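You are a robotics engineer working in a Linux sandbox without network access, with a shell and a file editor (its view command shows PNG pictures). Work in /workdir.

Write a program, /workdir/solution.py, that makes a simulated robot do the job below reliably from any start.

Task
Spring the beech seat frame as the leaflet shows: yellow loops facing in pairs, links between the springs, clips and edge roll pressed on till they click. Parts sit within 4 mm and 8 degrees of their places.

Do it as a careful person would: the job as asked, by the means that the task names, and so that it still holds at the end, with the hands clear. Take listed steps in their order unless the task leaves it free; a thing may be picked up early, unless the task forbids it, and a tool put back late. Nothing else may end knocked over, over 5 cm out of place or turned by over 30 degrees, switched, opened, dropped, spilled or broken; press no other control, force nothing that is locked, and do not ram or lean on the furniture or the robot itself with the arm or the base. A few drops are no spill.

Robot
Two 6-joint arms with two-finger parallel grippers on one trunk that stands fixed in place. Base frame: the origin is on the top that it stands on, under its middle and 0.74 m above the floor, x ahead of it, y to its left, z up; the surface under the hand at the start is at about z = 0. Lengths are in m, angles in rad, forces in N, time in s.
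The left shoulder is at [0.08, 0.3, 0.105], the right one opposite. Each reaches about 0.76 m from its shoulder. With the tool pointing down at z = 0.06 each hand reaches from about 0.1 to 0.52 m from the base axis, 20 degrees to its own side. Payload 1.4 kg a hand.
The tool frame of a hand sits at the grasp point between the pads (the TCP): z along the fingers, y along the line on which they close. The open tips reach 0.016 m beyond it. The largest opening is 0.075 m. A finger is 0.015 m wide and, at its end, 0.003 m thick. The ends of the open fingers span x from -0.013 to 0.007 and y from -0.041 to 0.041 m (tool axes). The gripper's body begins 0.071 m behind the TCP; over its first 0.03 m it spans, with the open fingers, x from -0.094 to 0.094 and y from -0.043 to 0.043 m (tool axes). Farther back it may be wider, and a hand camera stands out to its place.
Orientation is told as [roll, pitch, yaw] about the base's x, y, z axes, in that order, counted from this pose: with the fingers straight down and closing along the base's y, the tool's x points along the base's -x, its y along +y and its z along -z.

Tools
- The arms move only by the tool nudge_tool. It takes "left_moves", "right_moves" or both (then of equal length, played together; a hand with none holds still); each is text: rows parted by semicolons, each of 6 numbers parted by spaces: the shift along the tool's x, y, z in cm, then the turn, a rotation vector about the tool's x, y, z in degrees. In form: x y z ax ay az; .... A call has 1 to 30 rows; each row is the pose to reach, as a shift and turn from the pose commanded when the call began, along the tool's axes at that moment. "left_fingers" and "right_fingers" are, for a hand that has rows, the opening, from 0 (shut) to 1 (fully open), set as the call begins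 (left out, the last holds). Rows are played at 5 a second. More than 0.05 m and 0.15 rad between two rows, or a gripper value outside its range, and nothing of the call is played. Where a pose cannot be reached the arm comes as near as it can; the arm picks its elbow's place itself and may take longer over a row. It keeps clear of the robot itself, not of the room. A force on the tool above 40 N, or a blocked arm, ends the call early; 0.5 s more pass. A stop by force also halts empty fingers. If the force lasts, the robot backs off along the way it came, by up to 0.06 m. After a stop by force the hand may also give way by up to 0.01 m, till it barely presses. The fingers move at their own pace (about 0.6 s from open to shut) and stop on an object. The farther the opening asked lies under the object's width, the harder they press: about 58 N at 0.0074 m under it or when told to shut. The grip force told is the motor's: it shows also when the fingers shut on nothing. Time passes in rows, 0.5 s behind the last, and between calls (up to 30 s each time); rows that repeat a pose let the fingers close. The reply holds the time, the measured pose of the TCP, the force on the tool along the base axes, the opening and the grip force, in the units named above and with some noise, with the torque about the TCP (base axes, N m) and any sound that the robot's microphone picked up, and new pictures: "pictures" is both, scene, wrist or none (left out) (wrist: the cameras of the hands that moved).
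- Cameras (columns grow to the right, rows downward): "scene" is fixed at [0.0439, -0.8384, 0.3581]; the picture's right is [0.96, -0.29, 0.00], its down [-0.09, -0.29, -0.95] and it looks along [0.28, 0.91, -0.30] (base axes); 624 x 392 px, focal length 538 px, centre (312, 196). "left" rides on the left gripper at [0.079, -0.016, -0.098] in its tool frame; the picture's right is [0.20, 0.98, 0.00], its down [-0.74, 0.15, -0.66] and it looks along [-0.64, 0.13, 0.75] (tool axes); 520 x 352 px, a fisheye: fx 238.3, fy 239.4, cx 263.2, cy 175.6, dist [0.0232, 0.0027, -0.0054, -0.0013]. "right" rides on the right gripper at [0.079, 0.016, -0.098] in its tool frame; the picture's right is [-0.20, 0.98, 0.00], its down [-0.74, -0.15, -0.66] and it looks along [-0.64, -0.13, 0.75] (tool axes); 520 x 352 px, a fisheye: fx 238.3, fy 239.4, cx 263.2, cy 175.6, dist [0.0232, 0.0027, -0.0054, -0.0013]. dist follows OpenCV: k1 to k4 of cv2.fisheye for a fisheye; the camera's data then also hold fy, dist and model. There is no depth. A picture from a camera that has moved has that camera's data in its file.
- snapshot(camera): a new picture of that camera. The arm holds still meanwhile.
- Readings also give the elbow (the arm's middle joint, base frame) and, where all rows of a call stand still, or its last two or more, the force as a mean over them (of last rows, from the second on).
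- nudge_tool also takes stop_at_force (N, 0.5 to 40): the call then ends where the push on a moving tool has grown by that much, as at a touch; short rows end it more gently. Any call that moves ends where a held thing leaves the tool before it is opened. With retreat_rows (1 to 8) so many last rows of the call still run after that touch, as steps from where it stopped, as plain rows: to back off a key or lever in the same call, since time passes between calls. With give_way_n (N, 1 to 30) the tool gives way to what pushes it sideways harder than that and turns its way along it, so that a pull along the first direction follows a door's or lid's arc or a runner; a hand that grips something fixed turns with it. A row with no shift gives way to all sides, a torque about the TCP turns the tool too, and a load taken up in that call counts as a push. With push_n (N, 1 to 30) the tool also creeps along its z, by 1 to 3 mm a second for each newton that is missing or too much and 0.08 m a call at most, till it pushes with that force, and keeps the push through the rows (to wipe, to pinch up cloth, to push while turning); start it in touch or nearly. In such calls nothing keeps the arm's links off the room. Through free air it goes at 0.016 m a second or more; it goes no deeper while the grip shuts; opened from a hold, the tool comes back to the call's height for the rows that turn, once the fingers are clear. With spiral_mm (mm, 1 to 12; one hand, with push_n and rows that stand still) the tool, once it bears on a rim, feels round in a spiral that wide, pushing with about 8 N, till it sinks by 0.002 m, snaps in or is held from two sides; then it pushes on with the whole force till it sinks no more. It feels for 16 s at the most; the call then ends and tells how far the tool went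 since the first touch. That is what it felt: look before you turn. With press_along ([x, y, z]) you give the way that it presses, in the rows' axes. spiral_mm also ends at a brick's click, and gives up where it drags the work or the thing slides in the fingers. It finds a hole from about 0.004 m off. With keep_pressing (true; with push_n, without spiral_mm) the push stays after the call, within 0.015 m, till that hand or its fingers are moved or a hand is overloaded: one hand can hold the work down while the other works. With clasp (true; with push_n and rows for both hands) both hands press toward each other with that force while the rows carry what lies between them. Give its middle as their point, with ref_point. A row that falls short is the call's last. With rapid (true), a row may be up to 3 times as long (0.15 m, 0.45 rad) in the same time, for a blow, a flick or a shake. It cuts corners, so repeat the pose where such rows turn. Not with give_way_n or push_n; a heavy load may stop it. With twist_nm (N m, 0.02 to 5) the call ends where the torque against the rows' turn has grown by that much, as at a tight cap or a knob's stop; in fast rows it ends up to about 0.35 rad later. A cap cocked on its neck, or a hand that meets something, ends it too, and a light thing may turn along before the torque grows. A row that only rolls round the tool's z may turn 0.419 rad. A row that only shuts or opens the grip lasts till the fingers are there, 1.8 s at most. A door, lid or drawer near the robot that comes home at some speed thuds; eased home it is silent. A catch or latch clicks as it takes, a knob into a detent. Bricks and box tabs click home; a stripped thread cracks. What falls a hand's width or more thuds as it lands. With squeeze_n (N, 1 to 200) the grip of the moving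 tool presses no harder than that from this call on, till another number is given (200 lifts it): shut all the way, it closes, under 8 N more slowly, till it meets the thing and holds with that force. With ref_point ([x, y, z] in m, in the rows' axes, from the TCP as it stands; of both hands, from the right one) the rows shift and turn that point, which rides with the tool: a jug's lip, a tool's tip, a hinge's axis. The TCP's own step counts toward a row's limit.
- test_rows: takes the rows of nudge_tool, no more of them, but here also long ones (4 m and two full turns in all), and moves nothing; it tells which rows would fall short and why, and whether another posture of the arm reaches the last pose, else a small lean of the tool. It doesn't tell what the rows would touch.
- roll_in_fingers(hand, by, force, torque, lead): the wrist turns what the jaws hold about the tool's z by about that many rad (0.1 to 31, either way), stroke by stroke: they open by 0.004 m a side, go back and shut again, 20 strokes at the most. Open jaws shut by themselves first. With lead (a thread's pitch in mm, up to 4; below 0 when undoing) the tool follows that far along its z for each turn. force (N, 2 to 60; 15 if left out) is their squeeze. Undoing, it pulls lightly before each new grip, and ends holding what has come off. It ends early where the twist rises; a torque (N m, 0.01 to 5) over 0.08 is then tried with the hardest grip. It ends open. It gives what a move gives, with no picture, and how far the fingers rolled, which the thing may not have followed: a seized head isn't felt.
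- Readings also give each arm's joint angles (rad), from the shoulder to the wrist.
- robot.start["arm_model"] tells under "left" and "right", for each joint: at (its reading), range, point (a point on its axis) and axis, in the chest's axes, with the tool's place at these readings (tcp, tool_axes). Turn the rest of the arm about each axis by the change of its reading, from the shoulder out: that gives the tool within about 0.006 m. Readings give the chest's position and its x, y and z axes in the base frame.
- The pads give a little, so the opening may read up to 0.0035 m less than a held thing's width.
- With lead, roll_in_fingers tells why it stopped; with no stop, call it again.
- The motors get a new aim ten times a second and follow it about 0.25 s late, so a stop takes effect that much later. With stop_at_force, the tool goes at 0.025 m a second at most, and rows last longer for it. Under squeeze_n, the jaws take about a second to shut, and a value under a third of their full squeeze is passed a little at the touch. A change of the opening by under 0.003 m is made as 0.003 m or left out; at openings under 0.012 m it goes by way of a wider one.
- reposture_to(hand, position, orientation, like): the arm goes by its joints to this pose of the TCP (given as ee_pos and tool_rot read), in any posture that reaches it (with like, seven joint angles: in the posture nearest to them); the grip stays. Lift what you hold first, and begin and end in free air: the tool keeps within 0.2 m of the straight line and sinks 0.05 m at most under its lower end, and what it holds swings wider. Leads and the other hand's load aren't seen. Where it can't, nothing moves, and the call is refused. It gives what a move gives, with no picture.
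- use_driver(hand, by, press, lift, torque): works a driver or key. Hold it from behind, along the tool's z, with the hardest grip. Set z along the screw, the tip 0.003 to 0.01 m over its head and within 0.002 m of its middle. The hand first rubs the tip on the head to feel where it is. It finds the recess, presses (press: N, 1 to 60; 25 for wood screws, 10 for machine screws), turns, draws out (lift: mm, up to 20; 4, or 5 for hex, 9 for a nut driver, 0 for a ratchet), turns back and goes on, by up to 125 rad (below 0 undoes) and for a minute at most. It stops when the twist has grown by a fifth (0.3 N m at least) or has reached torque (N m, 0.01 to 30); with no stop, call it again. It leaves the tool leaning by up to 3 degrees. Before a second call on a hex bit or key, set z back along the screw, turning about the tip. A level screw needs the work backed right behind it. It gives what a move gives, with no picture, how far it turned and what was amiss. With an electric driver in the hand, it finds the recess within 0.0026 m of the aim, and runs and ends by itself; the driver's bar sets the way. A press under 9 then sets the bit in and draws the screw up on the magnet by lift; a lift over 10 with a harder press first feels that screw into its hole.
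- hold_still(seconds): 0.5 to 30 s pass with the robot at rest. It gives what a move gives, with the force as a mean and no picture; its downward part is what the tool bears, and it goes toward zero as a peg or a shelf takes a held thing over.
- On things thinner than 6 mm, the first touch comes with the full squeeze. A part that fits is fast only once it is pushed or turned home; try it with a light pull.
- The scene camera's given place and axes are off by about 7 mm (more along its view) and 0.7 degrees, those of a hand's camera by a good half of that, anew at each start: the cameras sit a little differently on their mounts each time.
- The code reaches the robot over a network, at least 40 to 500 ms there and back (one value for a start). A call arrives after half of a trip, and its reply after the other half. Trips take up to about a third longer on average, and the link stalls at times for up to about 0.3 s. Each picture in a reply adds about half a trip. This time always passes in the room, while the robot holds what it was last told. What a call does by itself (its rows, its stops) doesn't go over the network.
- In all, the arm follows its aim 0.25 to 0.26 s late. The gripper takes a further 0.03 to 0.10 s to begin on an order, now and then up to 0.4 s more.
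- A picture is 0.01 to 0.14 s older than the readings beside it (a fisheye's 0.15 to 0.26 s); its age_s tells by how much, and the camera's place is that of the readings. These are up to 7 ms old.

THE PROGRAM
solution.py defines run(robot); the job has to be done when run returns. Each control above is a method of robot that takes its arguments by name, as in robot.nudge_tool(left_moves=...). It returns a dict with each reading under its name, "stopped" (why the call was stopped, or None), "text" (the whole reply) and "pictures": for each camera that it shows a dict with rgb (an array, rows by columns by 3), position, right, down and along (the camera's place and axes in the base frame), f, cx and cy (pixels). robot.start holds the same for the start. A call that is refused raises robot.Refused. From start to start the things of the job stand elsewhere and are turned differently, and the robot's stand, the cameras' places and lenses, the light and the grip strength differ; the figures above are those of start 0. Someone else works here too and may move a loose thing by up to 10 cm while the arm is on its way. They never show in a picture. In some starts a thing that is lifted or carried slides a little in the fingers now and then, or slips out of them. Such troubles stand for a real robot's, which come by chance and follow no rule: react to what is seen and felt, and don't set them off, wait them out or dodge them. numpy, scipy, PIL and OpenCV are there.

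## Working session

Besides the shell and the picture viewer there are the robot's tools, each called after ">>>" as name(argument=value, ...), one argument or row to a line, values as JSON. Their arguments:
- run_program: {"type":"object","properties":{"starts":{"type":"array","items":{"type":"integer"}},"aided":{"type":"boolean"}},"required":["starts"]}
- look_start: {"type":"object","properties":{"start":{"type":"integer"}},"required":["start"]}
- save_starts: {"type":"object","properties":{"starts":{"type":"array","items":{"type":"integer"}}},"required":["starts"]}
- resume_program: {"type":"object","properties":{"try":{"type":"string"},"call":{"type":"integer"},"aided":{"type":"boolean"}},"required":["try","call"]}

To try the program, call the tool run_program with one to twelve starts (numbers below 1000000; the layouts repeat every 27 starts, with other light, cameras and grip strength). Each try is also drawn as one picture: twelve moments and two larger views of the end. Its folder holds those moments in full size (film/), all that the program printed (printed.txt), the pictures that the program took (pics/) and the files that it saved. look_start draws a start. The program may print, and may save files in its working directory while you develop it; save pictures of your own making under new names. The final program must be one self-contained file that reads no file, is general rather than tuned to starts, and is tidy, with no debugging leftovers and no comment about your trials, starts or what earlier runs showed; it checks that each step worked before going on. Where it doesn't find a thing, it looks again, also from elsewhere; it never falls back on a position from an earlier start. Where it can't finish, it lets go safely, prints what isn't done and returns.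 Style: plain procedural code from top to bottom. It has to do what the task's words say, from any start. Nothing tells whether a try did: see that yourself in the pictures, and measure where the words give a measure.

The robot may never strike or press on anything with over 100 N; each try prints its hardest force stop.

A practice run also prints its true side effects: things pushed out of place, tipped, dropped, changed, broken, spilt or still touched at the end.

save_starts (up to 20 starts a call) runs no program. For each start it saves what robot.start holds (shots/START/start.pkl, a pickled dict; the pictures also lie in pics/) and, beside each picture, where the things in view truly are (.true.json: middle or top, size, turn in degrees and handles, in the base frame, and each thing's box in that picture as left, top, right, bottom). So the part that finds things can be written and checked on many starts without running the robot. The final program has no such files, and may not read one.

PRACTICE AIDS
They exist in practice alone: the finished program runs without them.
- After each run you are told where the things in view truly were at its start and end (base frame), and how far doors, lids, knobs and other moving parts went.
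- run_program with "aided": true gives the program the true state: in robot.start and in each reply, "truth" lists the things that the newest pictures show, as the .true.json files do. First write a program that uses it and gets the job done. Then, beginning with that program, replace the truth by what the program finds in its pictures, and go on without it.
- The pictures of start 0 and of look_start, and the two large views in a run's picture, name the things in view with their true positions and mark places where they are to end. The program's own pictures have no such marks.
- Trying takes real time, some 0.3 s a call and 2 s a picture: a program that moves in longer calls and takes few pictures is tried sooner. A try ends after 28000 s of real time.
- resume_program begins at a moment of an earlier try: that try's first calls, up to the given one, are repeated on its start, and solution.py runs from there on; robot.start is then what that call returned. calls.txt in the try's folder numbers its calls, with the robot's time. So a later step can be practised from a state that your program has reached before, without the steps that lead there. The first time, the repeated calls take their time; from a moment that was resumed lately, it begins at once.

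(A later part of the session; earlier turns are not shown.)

```bash
cd /workdir && cat src/g_world.py
```

```text
# ---------------------------------------------------------------- finding things

# A part has a shape and a pose on what it rests on: the table, the board, the frame, or the 'left' or 'right' hand.
PARTS = []
WORLD = dict(board=None, unknown=np.zeros(MAP_POINTS.shape[:2]))
NARROW, WIDE, WIDEST = (5, 3, 2, 2), (12, 9, 6, 4, 3, 2, 2), (24, 18, 12, 9, 6, 4, 3, 2, 2)
LYING = (0.005, 0.005, 0.002, 0.006, 0.006, 0.06)


def base_pose(rest):
    return tool_now(rest) if rest in SIDES else frame_pose() if rest == 'frame' else WORLD['board'] if rest == 'board' else np.eye(4)


def where(part):
    return base_pose(part['rest']) @ part['pose']


def parts_of(shape):
    return [part for part in PARTS if part['shape'] is shape]


def loose(shape):
    return [part for part in parts_of(shape) if part['rest'] == 'table']


def unseated(shape):
    return [part for part in parts_of(shape) if 'seat' not in part]


def held_by(side):
    return next((part for part in PARTS if part['rest'] == side), None)


def add_part(shape, pose, rest, sure=False, fallen=False):
    grasps = grasps_of(shape)
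    PARTS.append(dict(shape=shape, pose=pose, rest=rest, sure=sure, fallen=fallen, grasps=grasps, shunned=np.zeros((2, len(grasps)))))
    return PARTS[-1]


def forget(part):
    PARTS[:] = [other for other in PARTS if other is not part]


def things(*left_out):
    """Shapes and poses of the parts."""
    return [(part['shape'], where(part)) for part in PARTS if not any(part is other for other in left_out)]


def heights_without(*parts):
    fixtures = [(FRAME, frame_pose())] + [(BOARD, WORLD['board'])] * (WORLD['board'] is not None)
    return relief(fixtures + things(*parts))


def level(pose):
    return flat(*pose[:2, 3], yaw_of(pose))


def lying_like(pose, former):
    """The place and heading of one pose with the height and attitude of another."""
    return level(pose) @ inv(level(former)) @ former


def apart(a, b):
    return length(a[:2, 3] - b[:2, 3])


def find_mount(side, picture):
    """Where the camera sits on the hand, from the open fingers in its picture."""
    nominal = inv(read_pose(SESSION['reply'], side)) @ camera_pose(picture)
    view = make_view(picture, nominal)
    view['blind'] = blank(view)
    view['blind'][245:] = 1
    found = fit([view], finger_shape(ARMS[side]['width']), np.eye(4), [0.004] * 6, reaches=(16, *WIDE), about=nominal)
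    log('mount', side, round(found['share'], 2), to_vector(found['pose']) * 1e3)  # dev
    ARMS[side].update(nominal=nominal, mount=inv(found['pose']) @ nominal)


def fit_frame(view, guess, reaches=WIDE):
    return fit([view], FRAME, guess, [0.012] * 3 + [0.04] * 3, things(), reaches, about=view['camera'])


def worth(found):
    return found['seen'] * found['share'] ** 2


def hunt_frame(view):
    """Fits of the frame wherever this view shows something like it, either way round."""
    matches = [best_match(view, FRAME, spot) for spot in spots(view, FRAME)]
    return [fit_frame(view, pose @ flip) for pose, score in matches if score > 0.15 for flip in (np.eye(4), flat(0, -0.02, np.pi))]


def sight_frame(view):
    """The frame's pose as this view shows it, or None. The arm's errors are learnt from it as well."""
    found = max((fit_frame(aim(view), frame_pose(), reaches) for reaches in (NARROW, WIDE)), key=worth)
    if found['share'] < 0.8:
        others = [other for other in hunt_frame(view) if abs(wrap(yaw_of(other['pose']) - BELIEF['mean'][-1])) < 1.0]
        found = max([found] + others, key=worth)
    if found['share'] < 0.63 or found['seen'] < 40:
        log('no frame', round(found['share'], 2), found['seen'])  # dev
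        return None
    if not learn(view, found):
        if found['seen'] < 120 or found['share'] < 0.7:
            return None
        doubt_frame(0.05, 0.2)
        if not learn(view, found):
            doubt_arm(view['side'])
            if not learn(view, found):
                return None
    return fit([aim(view)], FRAME, frame_pose(), [0.0007] * 3 + [0.003] * 3, things(), NARROW, about=view['camera'])['pose']


def in_front(view, pose):
    """The frame, if it may hide some of a thing at this pose."""
    return [(FRAME, frame_pose())] * int(apart(view['camera'], frame_pose()) < apart(pose, frame_pose()))


def sightings(view, shape):
    """Fits of all things of a shape that lie on the table beside the frame in this view, the best first."""
    finds = []
    for spot in spots(view, shape):
        pose, score = best_match(view, shape, spot)
        if score > 0.45 and np.any(np.abs((inv(frame_pose()) @ pose)[:2, 3] + (0, 0.01)) > (0.16, 0.15)):
            found = fit([view], shape, pose, LYING, in_front(view, pose), NARROW)
            finds += [dict(found, merit=score * found['share'], view=view)] * int(found['share'] > 0.55)
    finds.sort(key=lambda found: -found['merit'])
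    return [found for k, found in enumerate(finds) if all(apart(found['pose'], better['pose']) > 0.022 for better in finds[:k])]


def nearest_alike(shape, pose, former):
    return min(alike(shape, pose), key=lambda pose: abs(yaw_of(inv(former) @ pose)))


def note_parts(views, shape):
    """Match the loose parts of a shape in these views with the known ones, or add them; True once all are known.

    A part's place counts as sure once it has been seen from close by.
    """
    matched = []
    for found in sorted([found for view in views for found in sightings(view, shape)], key=lambda found: -found['merit']):
        pose, camera = level(found['pose']), found['view']['camera']
        near = [part for part in loose(shape) if apart(part['pose'], pose) < 0.045 and (id(part), id(camera)) not in matched]
        if not near and len(parts_of(shape)) < shape['count']:
            log('  found', shape['name'], to_vector(pose)[[0, 1, 5]].round(3), round(found['merit'], 2))  # dev
            near = [add_part(shape, pose, 'table')]
        if near:
            part = min(near, key=lambda part: apart(part['pose'], pose))
            matched.append((id(part), id(camera)))
            if len(views) == 1 and not part['fallen'] and apart(camera, pose) < 1.6 * camera[2, 3] and found['share'] > 0.7:
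                log('  sure', shape['name'], to_vector(pose)[[0, 1, 5]].round(3), round(apart(pose, part['pose']) * 1e3), round(found['merit'], 2), round(found['share'], 2))  # dev
                part.update(pose=nearest_alike(shape, pose, part['pose']), sure=True)
    return len(parts_of(shape)) == shape['count']


def place_board(views):
    """Note where these views show the board with the clips; False where they don't."""
    finds = [found for view in views for found in sightings(view, BOARD)]
    if finds:
        pose = level(max(finds, key=lambda found: found['merit'])['pose'])
        log('  found board', to_vector(pose)[[0, 1, 5]].round(3))  # dev
        for slot in SLOTS if WORLD['board'] is None else ():
            add_part(CLIP, slot, 'board')
        WORLD['board'] = nearest_alike(BOARD, pose, pose if WORLD['board'] is None else WORLD['board'])
    return bool(finds)


def bulk(shape):
    """What is sure to show of a shape; a clip's pins may be sunk in holes."""
    return dict(CLIP, pieces=CLIP['pieces'][:1]) if shape is CLIP else shape


def track(view, shape, guess):
    """The pose of a thing on the table where this view shows it near a guess, else None."""
    spread = (0.0007, *LYING[1:]) if shape is ROLL else LYING
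    found = max((fit([view], shape, guess, spread, (), reaches, level(guess)) for reaches in (WIDE[1:], WIDEST)), key=worth)
    log('track', shape['name'], round(float(found['share']), 2), int(found['seen']), round(apart(found['pose'], guess) * 1e3))  # dev
    return found['pose'] if found['share'] > (0.45 if found['seen'] > 220 else 0.6) and found['seen'] > 25 else None


def sight_base(rest, view):
    """The pose of the frame or of the board as a view shows it, or None."""
    if rest == 'frame':
        return sight_frame(view)
    bodies = [(apply(clip['pose'], CLIP['pieces'][0]), 'white') for clip in PARTS if clip['rest'] == 'board']
    pose = track(view, dict(BOARD, details=bodies), WORLD['board'])
    WORLD['board'] = WORLD['board'] if pose is None else level(pose)
    return pose


def fallen_poses(views, shape):
    """For patches of a shape's colour that are no known part, each way it might lie there: its score and pose, the best first."""
    views = [dict(view, blind=1 - clear_pixels(view, [thing for thing in things() if thing[0] is shape])) for view in views]
    ground, finds = heights_without(*PARTS), []
    for view, lying, top in product(views, shape['lies'], (0, BOARD_TOP, FRAME_TOP)):
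        for spot in patches(view, shape['colour'], top + lying['middle'], 0.0002) if top >= lying['sunk'] else ():
            if length(spot - view['camera'][:2, 3]) < 0.3 and np.abs(height_under(ground, ring(*spot, 0, 0.006)) - top).min() < 0.001:
                pose = max((flat(*spot, yaw, top) for yaw in np.arange(24) * np.pi / 12), key=lambda pose: overlap(view, lying, pose))
                fits = [fit([other], lying, pose, (*LYING[:5], 0.15), reaches=WIDE[2:]) for other in views]
                scores = [overlap(other, lying, found['pose']) + found['share'] for other, found in zip(views, fits)]
                finds.append((np.mean(scores) / 2, shift(z=top) @ level(fits[np.argmax(scores)]['pose']) @ lying['lie']))
    return sorted(finds, key=lambda find: -find[0])


def note_fallen(view, shape):
    """Where this view hints at a part that has fallen, look at it from two sides and note how it lies; True once all are known."""
    for hinted, hint in fallen_poses([view], shape)[:1]:
        if hinted > 0.45:
            views = list(islice(look_around(level(hint) @ turn(2, RANDOM.uniform(-0.5, 0.5))), 2))
            for score, pose in fallen_poses(views, shape)[:1]:
                log('FALLEN', shape['name'], round(hinted, 2), round(score, 2), pose[:3, 3], pose[2, :3].round(), round(yaw_of(pose), 2))  # dev
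                if score > 0.55:
                    add_part(shape, pose, 'table', True, True)
    return len(parts_of(shape)) >= shape['count']


def refit(part, view, base):
    """The pose of a part on the frame or on the board, which this view shows at the pose 'base'; None where it isn't seen."""
    shape, on_board = part['shape'], part['rest'] == 'board'
    spread = [0.0005] * 3 + [0.01] * 3 if on_board else [0.003, 0.003, 0.002] + [0.03] * 3
    found = fit([view], bulk(shape), base @ part['pose'], spread, reaches=NARROW)
    if found['share'] < 0.45:
        log('NOT THERE', shape['name'], round(found['share'], 2), found['expected'])  # dev
        if shape is CLIP:
            if 'seat' not in part and found['expected'] > 20:
                part.update(pose=where(part), rest='table', sure=False, fallen=True)
            return None
        found = fit([view], shape, base @ part['pose'], [0.006] * 3 + [0.15] * 3, reaches=(20, 16, *WIDE))
        if found['share'] < 0.65 or found['seen'] < 30:
            return None
    log('relocate', round(found['share'], 2), found['seen'], (to_vector(inv(base @ part['pose']) @ found['pose']) * 1e3).round(1))  # dev
    if not on_board:
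        part['pose'] = inv(base) @ found['pose']
    return found['pose']


def has_tumbled(view, shape, pose):
    """Whether what is taken for an upright link at this pose looks more like one on its side or its back."""
    fits = [(lying, fit([view], lying, level(pose) @ turn(2, yaw), LYING, reaches=WIDE[1:]))
            for lying in shape['lies'] for yaw in (0, np.pi)]
    scores = [found['share'] + overlap(view, lying, found['pose']) for lying, found in fits]
    log('tumbled? %.2f' % (max(scores[2:]) - max(scores[:2])))  # dev
    return max(scores[2:]) > max(scores[:2]) + 0.08


def relocate(part, view):
    """A resting part's pose as a close view shows it. Where it doesn't, None; a frame or board that has gone is then searched for."""
    if part['rest'] == 'table':
        pose = track(view, bulk(part['shape']) if part['pose'][2, 2] > 0.7 else part['shape'], part['pose'])
        if pose is not None and part['shape'] is LINK and not part['fallen'] and has_tumbled(view, LINK, pose):
            part['fallen'], pose = True, None
        part.update(sure=pose is not None, pose=part['pose'] if pose is None else lying_like(pose, part['pose']))
        return pose
    base = sight_base(part['rest'], view)
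    if base is None:
        find_base(part['rest'])
        return None
    return refit(part, view, base)


def vantage(side, point, roll):
    """A tool pose from which the camera has a point well in view."""
    yaw = np.arctan2(*(point - BASE[side][:2])[::-1]) + roll
    polar = to_polar(side, flat(*point, yaw, CARRY) @ shift(-0.09) @ TOOL_DOWN)
    return from_polar(side, np.r_[polar[0], np.clip(polar[1], 0.2, 0.4), polar[2:5], np.clip(polar[5], -1.8, 1.8)])


def look_around(pose):
    """Views of a place from two sides, then of the rest of the table, nearest places first."""
    grid = [flat(x, y, 0) for x in (0.25, 0.5) for y in np.linspace(-0.6, 0.6, 7)]
    for k, place in enumerate([pose, pose @ turn(2, np.pi / 2)] + sorted(grid, key=lambda place: apart(place, pose))):
        side = SIDES[int(place[1, 3] < 0)]
        heading = np.arctan2(*(place[:2, 3] - BASE[side][:2])[::-1])
        tool = vantage(side, place[:2, 3], wrap(yaw_of(place) + np.pi / 2 - heading, np.pi) if k < 2 else 0)
        if k == 0 or clearance(WORLD['unknown'], tool, np.r_[HAND, finger_points(0.075)]) > 0:
            take_turn(side)
            travel(side, tool, True, opening=None if held_by(side) else 0.075)
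            yield look(side)


def search(shape, near, fallen=False):
    """Look for missing parts of a shape until all are found. Clips and links that have fallen may lie any way up."""
    log('SEARCH', shape['name'], near[:2, 3], fallen)  # dev
    for view in look_around(level(near)):
        if note_fallen(view, shape) if shape is CLIP or shape is LINK and fallen else note_parts([view], shape):
            return


def find_base(rest):
    """Look for the frame or the board until a view shows it: that view and its pose there, or None."""
    log('FIND', rest)  # dev
    for view in look_around(frame_pose() if base_pose(rest) is None else base_pose(rest)):
        base = None if base_pose(rest) is None else sight_base(rest, view)
        if base is None and rest == 'board' and place_board([view]):
            base = sight_base(rest, view)
        if base is not None:
            return view, base
    return None


def make_sure(shape):
    """Look from close by at those loose parts of a shape whose places aren't sure; one that isn't there is searched for."""
    for _ in range(2 * shape['count']):
        part = next((part for part in loose(shape) if not part['sure']), None)
        if part is None:
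            return
        for view in () if part['fallen'] else islice(look_around(part['pose']), 2):
            note_parts([view], shape)
            if part['sure']:
                break
        else:
            forget(part)
            search(shape, part['pose'], part['fallen'])


def survey():
    """Views of the whole table from high up, taken by the two hands in turn."""
    tour = [(55, -90), (0, -90), (-45, -90), (-40, 0), (30, 0)]
    views = []
    for k in range(len(tour)):
        for side, first in zip(SIDES, (0, 2)):
            heading, roll = -MIRROR[side] * np.radians(tour[(first + k) % len(tour)])
            radius, height, lean = (0.25, 0.43, 0.38) if roll else (0.17, 0.37, 0)
            wrist = flat(*BASE[side][:2], heading) @ shift(radius, 0, height) @ turn(1, -0.38) @ turn(2, roll) @ turn(1, lean)
            travel(side, wrist @ TOOL_DOWN @ shift(*WRIST_TO_TCP), opening=0.075)
            views.append(look(side))
    return views


def calibrate(views):
    """Find the frame and learn both arms' errors from it; the views gain some close ones. False where there is no frame."""
    finds, more = [found for view in views for found in hunt_frame(view)], look_around(shift(0.35))
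    while not any(found['share'] > 0.7 and found['seen'] > 150 for found in finds):
        view = next(more, None)
        if view is None:
            return False
        views.append(view)
        finds = hunt_frame(view)
    pose = max(finds, key=worth)['pose']
    BELIEF['mean'][-3:] = *pose[:2, 3], yaw_of(pose)
    for view in views:
        sight_frame(view)
    for side in SIDES:
        take_turn(side)
        for roll in (-1.3, 0, 1.3):
            travel(side, vantage(side, frame_pose()[:2, 3], roll))
            views.append(look(side))
            sight_frame(views[-1])
    return True


def map_obstacles(views):
    """Take whatever the views show to be neither bare table nor a known thing for an obstacle, the higher the wider it is.

    A margin round the robot's columns counts as one, too.
    """
    bare = np.max([overhead(view, 'table', 0) for view in views], axis=0) > 0
    known = cv2.dilate(heights_without(), np.ones((15, 15), np.uint8)) > 0
    depth = CELL * (cv2.distanceTransform((~(bare | known)).astype(np.uint8), cv2.DIST_L2, 3) - 2)
    columns = np.any([length(MAP_POINTS - BASE[side][:2]) < 0.075 for side in SIDES], axis=0)
    WORLD['unknown'] = np.clip(1.7 * depth, 0.17 * columns, 0.6)


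def get_bearings():
    """Note the frame, the parts and what else rises from the table; False where the frame or the board isn't to be found."""
    views = survey()
    map_obstacles(views)
    if not calibrate(views):
        return False
    views = [aim(view) for view in views]
    for shape in (SPRING, LINK, ROLL):
        note_parts(views, shape)
    place_board(views)
    map_obstacles(views)
    return WORLD['board'] is not None or find_base('board') is not None
```

```bash
cd /workdir && cat src/h_handle.py src/z_main.py
```

```text
# ---------------------------------------------------------------- handling one part

PAD = shift(0, 0, 0.009)
OVER_ALL = 0.064
FEELERS = (0, 0, 0, 0, 0.002, -0.002, 0.0045, -0.0045, 0.007, -0.007)
PRESSES = (22, 29, 35, 41)


def holds(side, grasp):
    return -0.0045 < ARMS[side]['width'] - grasp['width'] < 0.002


def check_hold(part, view, sunk=False):
    """Bring the held part's pose in the hand up to date, also where it has slid. A clip's pins don't show once they have sunk."""
    shape, tool = bulk(part['shape']) if sunk else part['shape'], view['tool']
    tilt, guess = 0.05 if shape is SPRING else 0.008, tool @ part['gripped']
    firm = fit([view], shape, guess, (0.0015, 0.0005, 0.0007, tilt, 0.02, 0.008), reaches=NARROW, about=tool @ PAD)
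    slid = fit([view], shape, guess, (0.004, 0.0007, 0.004, 2 * tilt, 0.1, 0.015), reaches=(16, *WIDE), about=tool @ PAD)
    log('held', *[(round(float(f['share']), 2), int(f['seen']), (to_vector(inv(tool @ PAD) @ f['pose'] @ inv(part['gripped']) @ PAD) * 1e3).round(1).tolist()) for f in (firm, slid)][:1 + (slid['share'] > firm['share'] + 0.1)])  # dev
    if slid['share'] > max(firm['share'] + 0.2, 0.55) and slid['seen'] > firm['seen'] + 14:
        log('SLID')  # dev
        part['pose'] = part['gripped'] = inv(tool) @ slid['pose']
    elif firm['share'] > 0.4:
        part['pose'] = inv(tool) @ firm['pose']


def let_go(side, grasp):
    set_fingers(side, opening_for(grasp['width'], 0.009))
    lift(side)
    ARMS[side]['adrift'] = True


def grip(part, side, grasp, skew=0.0):
    """Shut the fingers on a part, which turns square between them where they come askew; False where it isn't to be had that way."""
    planned, approach, width = where(part), turn(2, skew) @ grasp['tool'], grasp['width'] + 0.025 * abs(skew)
    roomy = clearance(heights_without(part), planned @ approach, finger_points(opening_for(width))) > 0.001
    hover, opening = shift(z=HOVER) @ planned @ approach, opening_for(width) if roomy else opening_for(width, TIGHT)
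    if not travel(side, hover, True, opening=opening):
        return False
    learn_sag(side, hover)
    pose = relocate(part, look(side))
    if pose is None or apart(pose, planned) > 0.012 or abs(wrap(yaw_of(pose) - yaw_of(planned))) > 0.2:
        return False
    arrived = slide(side, shift(z=0.02) @ pose @ approach, pose @ approach, step=0.005)
    off = to_vector(inv(PAD) @ inv(tool_now(side)) @ pose @ approach @ PAD)
    if not arrived or length(off[:3]) > 0.006:
        log('BLOCKED', (off * 1e3).round(1))  # dev
        lift(side)
        return False
    set_fingers(side, 0)
    log('GRIP', part['shape']['name'], side, 'off', (off * 1e3).round(1), 'width', ARMS[side]['width'])  # dev
    if not holds(side, grasp):
        set_fingers(side, opening)
        lift(side)
        return False
    gripped = PAD @ from_vector(off * (1, 0, 1, 0, 1, 0)) @ inv(PAD) @ inv(grasp['tool'])
    part.update(rest=side, pose=gripped, gripped=gripped)
    return True


def misfit(shape, pose, target):
    """How far the part's ends stand from their places: sideways, and in height."""
    points = np.concatenate(solids(shape))
    ends = points[np.r_[points[:, :2].argmin(0), points[:, :2].argmax(0)]] * 0.7
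    gaps = apply(pose, ends) - apply(target, ends)
    return length(gaps[:, :2]).max(), np.abs(gaps[:, 2]).max()


def in_seat(part, seat, slack=0.003):
    return min(max(misfit(part['shape'], part['pose'], pose)) for pose in alike(part['shape'], seat)) < slack


def centre(part, goal, lead):
    """Bring a held part, which has some play in its seat, to the middle of it by aiming off by the miss."""
    side = part['rest']
    for _ in range(4):
        miss = (goal - where(part))[:3, 3]
        log('CENTRE', (miss * 1e3).round(1))  # dev
        if length(miss[:2]) < 0.0011 and miss[2] > -0.0012:
            break
        lead = np.clip(lead + 0.7 * miss[:2], -0.005, 0.005)
        if not slide(side, shift(*lead, -0.0005) @ goal @ inv(part['pose']), step=0.003):
            return False
    return True


def insert(part, grasp, rest, seat):
    """Lower the held part into a seat on the frame or the board. Where it catches on the rim, aim off by the miss and feel for it."""
    shape, side = part['shape'], part['rest']
    entry, lowest = shape['entry'], np.concatenate(solids(shape))[:, 2].min()
    feelers, hovering = list(FEELERS if shape is ROLL else FEELERS[:6]), None
    for _ in range(len(feelers) + 4):
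        target = base_pose(rest) @ seat
        if hovering is None or apart(target, hovering) > 0.015:
            hovering, aimed, lead = target, None, np.zeros(2)
            hover = shift(z=OVER_ALL - target[2, 3] - lowest) @ target @ inv(part['pose'])
            if effort([target], [grasp], heights_without(part))[SIDES.index(side)].min() > NEVER or not travel(side, hover, True):
                return False
            learn_sag(side, hover)
        if not holds(side, grasp):
            return False
        view = look(side)
        base = sight_base(rest, view)
        if base is None:
            hovering = None
            if not find_base(rest):
                return False
            take_turn(side)
            continue
        target = base @ seat
        check_hold(part, view, where(part)[2, 3] < target[2, 3] + entry - 0.002)
        depth = target[2, 3] + entry - where(part)[2, 3]
        log('ALIGN depth %.1f' % (depth * 1e3), (to_vector(inv(target) @ where(part)) * 1e3).round(1), (lead * 1e3).round(1))  # dev
        if aimed is not None:
            goal = min((target, aimed @ target), key=lambda pose: misfit(shape, where(part), pose)[0])
            if depth > min(0.004, 0.62 * entry) and misfit(shape, where(part), goal)[0] < 0.0035:
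                return slide(side, goal @ inv(part['pose']), step=0.003) if shape['clicks'] else centre(part, target, lead)
            lead = np.clip(lead + 0.6 * (aimed @ target - where(part))[:2, 3], -0.004, 0.004)
        if not feelers:
            break
        if apart(target, hovering) <= 0.015:
            aimed = shift(*feelers.pop(0) * unit(view['tool'][:3, 0] * (1, 1, 0)))
            goal = shift(*lead) @ aimed @ target @ inv(part['pose'])
            rise = [shift(z=depth + 0.004) @ tool_now(side)] * int(depth > -0.003)
            slide(side, *rise, shift(z=entry + 0.004) @ goal, shift(z=max(entry - 0.008, -0.001)) @ goal, step=0.003)
    lift(side)
    return False


def press(side, clicks):
    """Push the held part straight down, ever harder until more than so many clicks have been heard, then ease off."""
    arm, force = ARMS[side], 0
    start, lead = arm['command'], pushing(side, arm['q'], (tool_now(side) @ PAD)[:3, 3])
    for harder in PRESSES:
        if SESSION['clicks'] > clicks:
            break
        if not play(side, start + np.outer([*np.arange(harder, force, -4)[::-1], harder, harder], lead)):
            return anchor(side)
        log('PRESS', harder, SESSION['reply'].get(side + '_mean force'), 'z', round(tool_now(side)[2, 3] * 1e3, 1))  # dev
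        force = harder
    play(side, np.linspace(arm['command'], arm['q'] - arm['sag'] + 2.5 * lead, 4)[1:])
    log('EASED', SESSION['reply'].get(side + '_force'), 'z', round(tool_now(side)[2, 3] * 1e3, 1))  # dev


def release(part, grasp, rest):
    """Leave the held part on the frame, the board or the table."""
    side = part['rest']
    part.update(rest=rest, pose=inv(base_pose(rest)) @ where(part))
    let_go(side, grasp)
    if rest == 'frame':
        doubt_frame(0.0007, 0.004)


def lay_down(part, grasp, place):
    side = part['rest']
    if not travel(side, shift(z=0.04) @ place @ inv(part['pose'])) or not holds(side, grasp):
        return False
    check_hold(part, look(side))
    slide(side, shift(z=-0.002) @ place @ inv(part['pose']), step=0.005)
    if holds(side, grasp):
        release(part, grasp, 'table')
        part.update(pose=level(part['pose']), sure=True)
    return part['rest'] == 'table'


# ---------------------------------------------------------------- the job

SKEWS = (0, -0.2, 0.2, -0.4, 0.4)


def stops_for(part, heights):
    """Where a part can wait for another grasp: a clip in a free seat or slot, anything else on the table."""
    if part['shape'] is not CLIP:
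        return [('table', pose) for pose in free_places(part['shape'], heights)]
    places = [('frame', seat) for shape, seats in STEPS if shape is CLIP for seat in seats] + [('board', slot) for slot in SLOTS]
    taken = [where(clip) for clip in parts_of(CLIP) if clip is not part or part['rest'] != 'table']
    return [(rest, pose) for rest, place in places for pose in alike(CLIP, place)
            if all(apart(other, base_pose(rest) @ place) > 0.035 for other in taken)]


def route(part, heights, seat, stops=()):
    """The best way to bring a part to a seat: directly, or else the first leg by way of one of the stops."""
    ends, grasps = [('frame', pose) for pose in alike(part['shape'], seat)], part['grasps']
    places = ends + list(stops)
    skews = np.array(SKEWS if part['shape'] is LINK and part['rest'] == 'table' else SKEWS[:1])
    poses = [where(part) @ turn(2, skew) for skew in skews] + [base_pose(rest) @ pose for rest, pose in places]
    costs = effort(poses, grasps, heights)
    picks, costs = costs[:, :len(skews)], costs[:, len(skews):]
    picks += np.abs(skews)[:, None] * [8 if grasp['width'] < 0.03 else 8 * NEVER for grasp in grasps]
    total = costs + (picks.min(1) + part['shunned'])[:, None]
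    onward = (costs[:, len(ends):] + costs[:, :len(ends)].min(1, keepdims=True)).min((0, 2))
    total[:, len(ends):] += 2.5 + (onward + [2 * cramped(pose) * (rest == 'table') for rest, pose in stops])[:, None]
    arm, place, grasp = np.unravel_index(np.argmin(total), total.shape)
    return dict(cost=total.min(), side=SIDES[arm], grasp=grasps[grasp], skew=skews[picks[arm, :, grasp].argmin()],
                place=places[place], direct=place < len(ends))


def next_move(shape, seats):
    """Which part goes to which of these seats next, and how, or None. One that is on its way comes first, then the most awkward."""
    parts = unseated(shape)
    maps = [heights_without(part) for part in parts]
    ways = [[route(part, heights, seat) for seat in seats] for part, heights in zip(parts, maps)]
    costs = np.reshape([min(way['cost'], 6) - 20 * (seat is part.get('bound')) for part, row in zip(parts, ways)
                        for way, seat in zip(row, seats)], (len(parts), len(seats)))
    for k, n in sorted(zip(*linear_sum_assignment(costs)), key=lambda pair: (costs[pair] > -10, -costs[pair])):
        way = ways[k][n]
        if way['cost'] > (NEVER if 'bound' in parts[k] else 3):
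            way = route(parts[k], maps[k], seats[n], stops_for(parts[k], maps[k]))
        if way['cost'] < NEVER:
            return parts[k], seats[n], way
    return None


def shun(part, side, grasp):
    """Make a grasp that has failed, and those much like it, less attractive."""
    gaps = [to_vector(inv(grasp['tool']) @ other['tool']) * (15, 15, 15, 1, 1, 1) for other in part['grasps']]
    part['shunned'][SIDES.index(side)] += length(gaps) < 0.3


def set_down(part, grasp, rest, pose):
    if rest == 'table':
        return lay_down(part, grasp, pose)
    if insert(part, grasp, rest, pose):
        release(part, grasp, rest)
    return part['rest'] == rest


def put_aside(part, grasp):
    """Get a part out of the hand that couldn't be brought where it should go. One that has slipped out is searched for."""
    side, heights = part['rest'], heights_without(part)
    stops = stops_for(part, heights)
    costs = effort([base_pose(rest) @ pose for rest, pose in stops], [grasp], heights)[SIDES.index(side), :, 0] if stops else []
    for k in np.argsort(costs)[:4]:
        if holds(side, grasp) and costs[k] < NEVER and set_down(part, grasp, *stops[k]):
            return
    log('LOST', part['shape']['name'], where(part)[:3, 3], ARMS[side]['width'])  # dev
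    last = where(part)
    if holds(side, grasp):
        slide(side, shift(z=-clearance(heights, last, footprint(part['shape'], 0))) @ tool_now(side), step=0.005)
    forget(part)
    let_go(side, grasp)
    search(part['shape'], last, True)


def hardship(shape, seats, frame):
    """With the frame at this pose, how awkward the worst of these seats is to get at; NEVER where no loose part can be taken."""
    parts, places = loose(shape), [frame @ pose for seat in seats for pose in alike(shape, seat)]
    others = [(part['shape'], frame @ part['pose'] if part['rest'] == 'frame' else where(part))
              for part in PARTS if 'seat' in part or part['shape'] is not shape]
    heights = relief([(FRAME, frame), (BOARD, WORLD['board'])] + others)
    costs = effort(places + [where(part) for part in parts], grasps_of(shape), heights).min((0, 2))
    return costs[:len(places)].reshape(len(seats), -1).min(1).max() + NEVER * (min(costs[len(places):], default=0) > NEVER)


def draw_frame(shape, seats):
    """Where the hands can hardly get at these seats or their parts, draw the frame a little way over the table by a side rail."""
    now, grasps = frame_pose(), grasps_of(FRAME)
    worst = hardship(shape, seats, now)
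    if worst < 5:
        return
    others = relief([(BOARD, WORLD['board'])] + [(part['shape'], where(part)) for part in PARTS if part['rest'] != 'frame'])
    places = [shift(*step) @ now for reach in (0.04, 0.075) for step in ring(0, 0, 0, reach)]
    extras = [3 * hardship(shape, seats, place) + 100 * (apart(place, now) - 0.04)
              if clearance(np.maximum(others, WORLD['unknown']), place, footprint(FRAME, 0)) >= 0 else NEVER for place in places]
    costs = effort(places, grasps, others) + effort([now], grasps, relief([(BOARD, WORLD['board'])] + things())) + np.c_[extras]
    arm, place, grasp = np.unravel_index(np.argmin(costs), costs.shape)
    side, frame = SIDES[arm], dict(shape=FRAME, pose=np.eye(4), rest='frame')
    log('DRAW FRAME', worst, side, costs.min(), (places[place] - now)[:2, 3])  # dev
    if costs.min() < min(3 * worst, NEVER):
        take_turn(side)
        if grip(frame, side, grasps[grasp]):
            slide(side, places[place] @ inv(frame['pose']))
            BELIEF['mean'][-3:-1] = where(frame)[:2, 3]
            doubt_frame(0.01, 0.1)
            let_go(side, grasps[grasp])
            find_base('frame')


def advance(part, seat, way):
    """Bring a part into a seat, or a stage nearer to it. A clip or the roll is home only with a click that no pop has undone."""
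    shape, side, grasp, (rest, pose) = part['shape'], way['side'], way['grasp'], way['place']
    log('=====', shape['name'], side, 'cost %.1f' % way['cost'], way['direct'], 'width', grasp['width'], 'lean %.0f' % np.degrees(np.arcsin(-grasp['tool'][2, 0])), 'at', (grasp['tool'] @ PAD)[:2, 3].round(2), to_vector(where(part))[[0, 1, 5]].round(3), seat[:2, 3], 'SKEW' * bool(way['skew']))  # dev
    assert SESSION['reply']['time'] < 2500  # dev
    take_turn(side)
    if not grip(part, side, grasp, way['skew']):
        log('GRIP FAILED')  # dev
        return shun(part, side, grasp)
    part['bound'] = seat
    lift(side)
    clicks = SESSION['clicks']
    if not (holds(side, grasp) and (insert if way['direct'] else set_down)(part, grasp, rest, pose)):
        log('PLACING FAILED')  # dev
        shun(part, side, grasp)
        return put_aside(part, grasp)
    if way['direct']:
        if shape['clicks']:
            press(side, clicks)
        release(part, grasp, 'frame')
        if shape['clicks'] and SESSION['clicks'] > clicks:
            part.update(seat=seat, pose=pose)
        elif relocate(part, look(side)) is not None and in_seat(part, seat) and not shape['clicks']:
            part.update(seat=seat)
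        else:
            log('NOT HOME')  # dev
            shun(part, side, grasp)


def open_seats(seats):
    return [seat for seat in seats if not any(part.get('seat') is seat for part in PARTS)]


def review(shape, rest):
    """Look over the parts of a shape on the board or on the frame; one that has been knocked out of its seat is to be done again."""
    parts = [part for part in parts_of(shape) if part['rest'] == rest]
    sight = find_base(rest) if parts else None
    for part in parts if sight else ():
        if refit(part, *sight) is not None and 'seat' in part and not in_seat(part, part['seat'], 0.004):
            log('REOPENED', shape['name'], part['seat'][:2, 3])  # dev
            del part['seat']


def click_missing():
    return SESSION['clicks'] < sum('seat' in part and part['shape']['clicks'] for part in PARTS)


def fill(shape, seats):
    """Do one step of the leaflet; False where it can't be finished."""
    if not open_seats(seats):
        return True
    if shape is CLIP:
        review(CLIP, 'board')
    stuck = 0
    for attempt in range(2 * len(seats) + 8):
        if not open_seats(seats) or stuck == 3:
            break
        if (attempt == 0 or stuck) and len(parts_of(shape)) < shape['count']:
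            search(shape, where(unseated(shape)[0]) if unseated(shape) else frame_pose(), stuck == 2)
        for part in loose(shape):
            part['sure'] &= shape is not ROLL and not stuck
        make_sure(shape)
        if attempt == 0 or stuck:
            draw_frame(shape, open_seats(seats))
        move = next_move(shape, open_seats(seats))
        stuck = 0 if move else stuck + 1
        if move:
            advance(*move)
        else:  # dev
            log('STUCK')  # dev
    return not open_seats(seats)


def renew_clips():
    """While a pop has been heard that no click has made up for, pull the clips out and press them in again, one by one."""
    for clip in parts_of(CLIP):
        if click_missing() and 'seat' in clip:
            log('AGAIN', clip['seat'][:2, 3])  # dev
            fill(CLIP, [clip.pop('seat')])


def follow_leaflet():
    """Do the steps in turn. After each, look its parts over and mend what has come undone before going on."""
    for count, (shape, seats) in enumerate(STEPS, 1):
        if not fill(shape, seats):
            return
        if shape is not CLIP:
            review(SPRING if shape is SPRING else LINK, 'frame')
        renew_clips()
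        if not all(fill(*step) for step in STEPS[:count]):
            return


def report():
    for shape, seats in STEPS:
        for seat in open_seats(seats):
            print(f"Not done: the {shape['name']} at x = {seat[0, 3]:.3f}, y = {seat[1, 3]:.3f} on the frame.")
    if click_missing():
        print('Not done: a clip or the edge roll was heard to come loose and has not clicked in again.')


def run(robot):
    SESSION['robot'] = robot
    note(robot.start)
    for side in SIDES:
        find_mount(side, robot.start['pictures'][side])
        anchor(side)
    if get_bearings():
        follow_leaflet()
    for side in SIDES:
        park(side)
    report()
```

```bash
cd /workdir && ls runs/046_start152 && cat tmp/lg.sh && cat tmp/acc.py && python3 tmp/acc.py 046 2>&1 | tail -30
```

```text
calls.pkl
calls.txt
film
film.png
log.txt
pics
printed.txt
solution.py
#!/bin/sh
# compact log: lg.sh RUN [from] [to]
awk -v a=${2:-0} -v b=${3:-9999} '{n=substr($1,2)+0} n>=a && n<=b' runs/$1/log.txt | grep -v -E "learn .* chi [0-9]\.[0-9] share (0\.[89]|1)" | sed -E 's/ +/ /g; s/\[ /[/g; s/ \]/]/g' | cut -c1-${W:-130}
exec(open('/workdir/dev/env.py').read())
for r in sorted(os.listdir('runs')):
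    if r[:3] not in sys.argv[1:]: continue
    s,C,D=runs.load(r); B,A,P,b=D['end']; o=[]
    for n in ('spring','link'):
        ps=sorted([p for p in P if p['shape']==n and 'seat' in p],key=lambda p:tuple(p['seat'][:2,3]))
        o.append(' '.join('%4.1f,%4.1f'%tuple((p['pose']-p['seat'])[:2,3]*1e3) for p in ps))
    print('%-4s'%r[9:],' | '.join(o))
142  -1.5,-0.5  0.2,-0.0 -0.6,-0.4 -1.2,-0.2 | -1.1, 0.4 -0.9,-1.0 -0.8,-0.0 -0.1,-0.1
145   0.5,-0.3  0.2,-0.4  1.4,-0.4  0.6,-1.0 | -1.0, 1.6  0.5, 0.5 -0.1, 1.2  1.8, 2.0
148  -2.6,-0.7  0.6,-0.4 -0.8,-0.4 -0.4,-1.4 |  1.2, 0.4  0.4,-1.6  1.1, 0.6 -0.9, 0.5
149  -0.9,-0.1  1.4,-0.6  1.2, 0.8 -0.9, 0.6 |  0.9,-0.4 -0.7,-1.2  0.5, 0.8 -1.2,-1.1
150  -0.1, 0.2 -0.4,-0.3 -0.3,-1.4  0.2,-0.7 |  0.5,-0.4 -0.3, 0.1  0.1,-1.1 -0.3,-1.4
152  -0.3,-0.0 -0.5, 0.4 -0.5, 0.1 -0.8,-0.5 |  3.0, 0.5  0.2, 0.7 -1.5, 0.8 -1.7, 0.7
154  -1.4, 0.1  1.1, 0.9  0.5,-0.1 -1.4,-0.2 |  0.6, 1.3 -0.7, 0.1 -0.2, 0.7 -0.2,-0.8
155  -0.3,-0.2 -0.2,-0.2 -0.4, 0.3 -0.4,-0.8 | -0.5, 0.3  0.5, 0.5  0.3, 0.0 -0.3, 0.8
159  -1.4, 0.4 -1.1, 0.3  0.2, 0.2  0.7,-0.3 |  1.6,-0.5 -0.9, 1.4  0.3, 1.0 -0.4, 1.8
160  -0.9,-0.5 -0.1,-1.4  0.8,-0.3 -0.1,-0.9 |  0.2,-0.3  2.3,-0.3  1.2, 0.4  2.0,-0.5
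163   0.2,-0.4 -0.3,-0.7  0.0,-1.1  0.2,-0.7 | -0.4,-1.0  1.4,-1.0  0.6,-0.7 -0.0,-0.4
167  -1.1,-1.0 -0.7,-0.8  1.1,-1.2 -0.2,-1.4 |  0.9,-1.6  1.8,-1.0  1.5, 0.7  1.8, 0.1
```

```bash
cd /workdir && grep -n "=====" runs/046_start152/printed.txt | tail -9 | cut -c1-170; tail -75 runs/046_start152/printed.txt | cut -c1-170
```

```text
(no output)
```

```bash
cd /workdir && grep -n "=====" runs/046_start152/log.txt | tail -9 | cut -c1-170; W=150 sh tmp/lg.sh 046_start152 0 9999 | tail -95
```

```text
232:[253] ===== clip left cost 0.0 True width 0.016 lean -0 at [ 0. -0.] [ 0.135 -0.07  -2.711] [ 0.093  -0.1103] 
254:[277] ===== link right cost 2.9 False width 0.018 lean -0 at [-0.  0.] [ 0.417 -0.206  1.404] [0.062 0.   ] 
260:[287] ===== link left cost 0.4 True width 0.018 lean 15 at [ 0. -0.] [ 0.308 -0.092  2.392] [0.062 0.   ] 
275:[305] ===== link left cost 0.7 True width 0.018 lean 20 at [ 0. -0.] [ 0.402 -0.072  1.859] [-0.062  0.   ] 
294:[324] ===== link right cost 2.8 False width 0.018 lean 5 at [-0.  0.] [ 0.489 -0.202  1.565] [ 0.     -0.0245] 
300:[336] ===== link left cost 0.2 True width 0.018 lean 10 at [-0.  0.] [ 0.292 -0.047 -0.048] [ 0.     -0.0245] 
315:[353] ===== link right cost 4.3 True width 0.064 lean 40 at [-0. -0.] [ 0.56  -0.11  -1.158] [0.     0.0245] 
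348:[387] ===== link right cost 5.3 True width 0.064 lean 40 at [-0. -0.] [ 0.443 -0.301 -1.94 ] [0.     0.0245] 
373:[415] ===== edge roll left cost 0.2 True width 0.025 lean 10 at [ 0. -0.] [0.397 0.013 3.137] [ 0.    -0.146] 
[311] GRIP link left off [0.4 -0. -0.3 2.3 -1. -2.2] width 0.0168
[314] held (0.98, 52, [2.6, 0.1, 0.2, 1.4, 10.2, 5.2])
[314] ALIGN depth -14.5 [3.6 0.9 23.3 -0.8 -16.4 -9.7] [0. 0.]
[316] held (0.98, 53, [2.6, 0.2, 0.3, 1.3, 7.3, 4.1])
[316] ALIGN depth 6.5 [-0.9 -0.3 2.3 2.7 7.3 1.7] [0. 0.]
[316] CENTRE [-0.9 -0.5 -2.3]
[317] CENTRE [-0. 0.5 0.1]
[320] relocate 0.88 77 [-0.3 0.1 0.2 15.4 -13.5 -1.2]
[320] FIND frame
[320] RSS ['221520', '156464']
[324] relocate 0.75 18 [-0.5 -0.1 -0.2 1.8 3.4 -1.2]
[324] relocate 0.98 39 [-0.6 -0.4 -0.4 2.2 5.6 -2.8]
[324] ===== link right cost 2.8 False width 0.018 lean 5 at [-0. 0.] [0.489 -0.202 1.565] [0. -0.0245] 
[325] swing tight [10.9 27. 7.6 9.2 24. 4.5 8.1 17.8 3.5]
[328] track link 0.98 86 1
[328] tumbled? -0.18
[330] GRIP link right off [0.3 1.5 2.4 -9.3 0.6 1.7] width 0.0169
[333] held (1.0, 54, [0.2, -0.1, -0.1, -0.6, 4.5, -1.3])
[336] ===== link left cost 0.2 True width 0.018 lean 10 at [-0. 0.] [0.292 -0.047 -0.048] [0. -0.0245] 
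[336] swing tight [6.8 20.4 4. 6.1 18.9 3.1 5. 14.7 3.3]
[342] track link 0.97 85 3
[342] tumbled? -0.13
[344] GRIP link left off [1.1 0.8 0.9 -2.5 4.1 4.1] width 0.0169
[347] held (0.94, 50, [0.8, 0.3, -0.2, 0.2, 3.2, 1.5])
[347] ALIGN depth -15.8 [-1.1 0.1 24.6 0.3 1.7 -0.2] [0. 0.]
[349] held (0.96, 51, [0.7, 0.3, -0.2, 1.0, 4.2, 2.3])
[349] ALIGN depth 7.4 [0.6 0.3 1.4 1.7 0.1 2.6] [0. 0.]
[349] CENTRE [-0.6 -0.4 -1.4]
[350] CENTRE [-0.3 -0.3 0.1]
[353] relocate 0.97 88 [-0. -0. -0.4 -7.1 1. 1.8]
[353] ===== link right cost 4.3 True width 0.064 lean 40 at [-0. -0.] [0.56 -0.11 -1.158] [0. 0.0245] 
[356] swing tight [6.2 20.2 7.3 4.6 18.8 1.8 3.8 14.2 2.1]
[359] track link 0.98 99 2
[359] tumbled? -0.40
[360] RSS ['221520', '157048']
[361] GRIP link right off [1.4 0.1 0.8 -3.1 5.4 -2.6] width 0.0628
[365] learn right chi 12.2 share 0.98 291
[365] held (0.8, 75, [-0.3, 0.1, -0.5, -0.4, 0.1, 0.8])
[365] ALIGN depth -5.5 [0.6 -1.8 14.3 -15.3 15.7 -5.8] [0. 0.]
[367] held (0.52, 49, [-0.4, 0.2, -0.4, 0.3, 3.3, -0.6]) (0.66, 63, [4.5, 0.2, -9.8, -4.4, -226.4, 6.1])
[367] ALIGN depth 3.4 [1. 1.8 5.4 3.7 -7.3 1.5] [0. 0.]
[369] held (0.55, 52, [-0.4, 0.0, -0.4, -0.6, 4.0, 2.0]) (0.67, 63, [4.3, 0.2, -9.5, -5.2, -219.8, 6.5])
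[369] ALIGN depth 3.3 [1.1 0.4 5.5 6.7 -1.3 3.4] [-0.4 -1.2]
[371] held (0.38, 36, [-0.7, -0.0, -0.3, 2.1, -3.3, -3.5]) (0.68, 65, [7.3, 0.3, -14.8, -4.1, -330.3, 7.4])
[371] SLID
[371] ALIGN depth -1.7 [-0.2 -8.2 10.5 340.9 4.1 -2.7] [-1. -1.5]
[374] learn right chi 13.4 share 0.97 280
[374] held (0.31, 30, [0.1, -0.1, 0.1, -0.4, -3.4, 0.4]) (0.74, 70, [-1.8, -0.2, 14.6, 1.4, 326.1, -2.5])
[374] SLID
[374] ALIGN depth 6.0 [-5.1 -3.8 2.8 -245.1 -79. -7.9] [-1.7 3.4]
[377] held (0.37, 36, [-0.4, 0.1, 0.0, 1.5, -7.8, -2.8]) (0.62, 61, [6.7, -0.2, -14.3, 0.3, -356.1, -0.2])
[377] SLID
[377] ALIGN depth -1.7 [2. -4.7 10.5 359.6 1.1 2.3] [1. 4.]
[380] learn right chi 13.9 share 0.99 282
[380] held (0.27, 26, [0.4, -0.2, -0.0, -0.1, -0.8, -0.7]) (0.79, 77, [-1.0, 0.4, 15.4, 4.1, 361.3, -4.3])
[380] SLID
[380] ALIGN depth -0.9 [-15.1 -12.3 9.7 -283.8 -66. -14.6] [-0.4 4.]
[381] PLACING FAILED
[384] held (0.98, 95, [-0.1, -0.1, 0.3, -0.5, 12.5, 0.5])
[387] ===== link right cost 5.3 True width 0.064 lean 40 at [-0. -0.] [0.443 -0.301 -1.94] [0. 0.0245] 
[391] track link 0.99 100 1
[391] tumbled? -0.41
[393] GRIP link right off [2.7 -0.8 1.4 4.5 3.3 -1.8] width 0.0628
[397] held (0.49, 47, [-0.9, -0.1, -0.3, 2.3, -0.6, -3.4])
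[397] ALIGN depth -17.7 [2.9 0.3 26.5 -1.5 -3.1 -1.8] [0. 0.]
[399] held (0.37, 35, [-0.8, -0.1, -0.1, 0.3, -2.3, 0.6])
[399] ALIGN depth 6.8 [2.5 0.3 2. 2. -2.4 -3.] [0. 0.]
[399] CENTRE [-2.4 -0.7 -2.]
[400] CENTRE [1.2 0.5 0.1]
[400] RSS ['221520', '157268']
[401] CENTRE [1.1 -0.7 -0.3]
[402] CENTRE [-1.2 0.9 -1.4]
[406] relocate 0.65 67 [1.3 -0.5 -3. 5.4 3.8 2.8]
[406] FIND frame
[406] swing tight [8.1 21.3 7.4 6. 19.6 3.1 4.9 15.1 3.3]
[413] relocate 0.63 17 [-2.4 0.2 0.1 3.5 6.3 -8.6]
[413] relocate 0.76 32 [3.7 -0.1 -0.4 3.7 -7.5 13.9]
[413] relocate 0.86 55 [-0.2 0.1 -0.2 -6.2 -1.7 -1.7]
[413] relocate 0.92 65 [-0.6 -0.2 0.1 -7.9 3.7 7.]
[415] sure edge roll [0.397 0.013 -0.005] 5 0.87 0.94
[415] ===== edge roll left cost 0.2 True width 0.025 lean 10 at [0. -0.] [0.397 0.013 3.137] [0. -0.146] 
[418] track edge roll 0.97 201 1
[420] GRIP edge roll left off [1. -0.6 0.3 -0.1 -0.6 2.2] width 0.025
[423] held (0.95, 130, [-0.3, -0.2, -0.4, 3.8, 12.3, -1.3])
[423] ALIGN depth -19.8 [0.1 0.8 31.8 2. -16.3 0.7] [0. 0.]
[425] held (0.97, 132, [-0.3, -0.2, -0.2, 1.8, 8.5, 0.5])
[425] ALIGN depth 7.5 [-0.1 0.1 4.5 0.1 4.3 1.5] [0. 0.]
[427] TEXT ['heard: snap'] None
[427] PRESS 22 [-1.7, -0.96, 20.49] z 54.0
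[428] EASED [0.4, -0.5, 1.3] z 54.5
[430] FIND frame
[434] relocate 0.64 18 [-0.7 0.4 -0.1 3.4 6.1 -4.5]
[434] relocate 0.8 35 [0.2 0.2 0.2 1.9 -9. 9.8]
[434] relocate 0.85 51 [-0.1 -0.4 0.1 -6.8 0.2 -2.6]
[434] relocate 0.9 63 [0.2 -0.8 -0.2 -5.5 -0.8 4.7]
```

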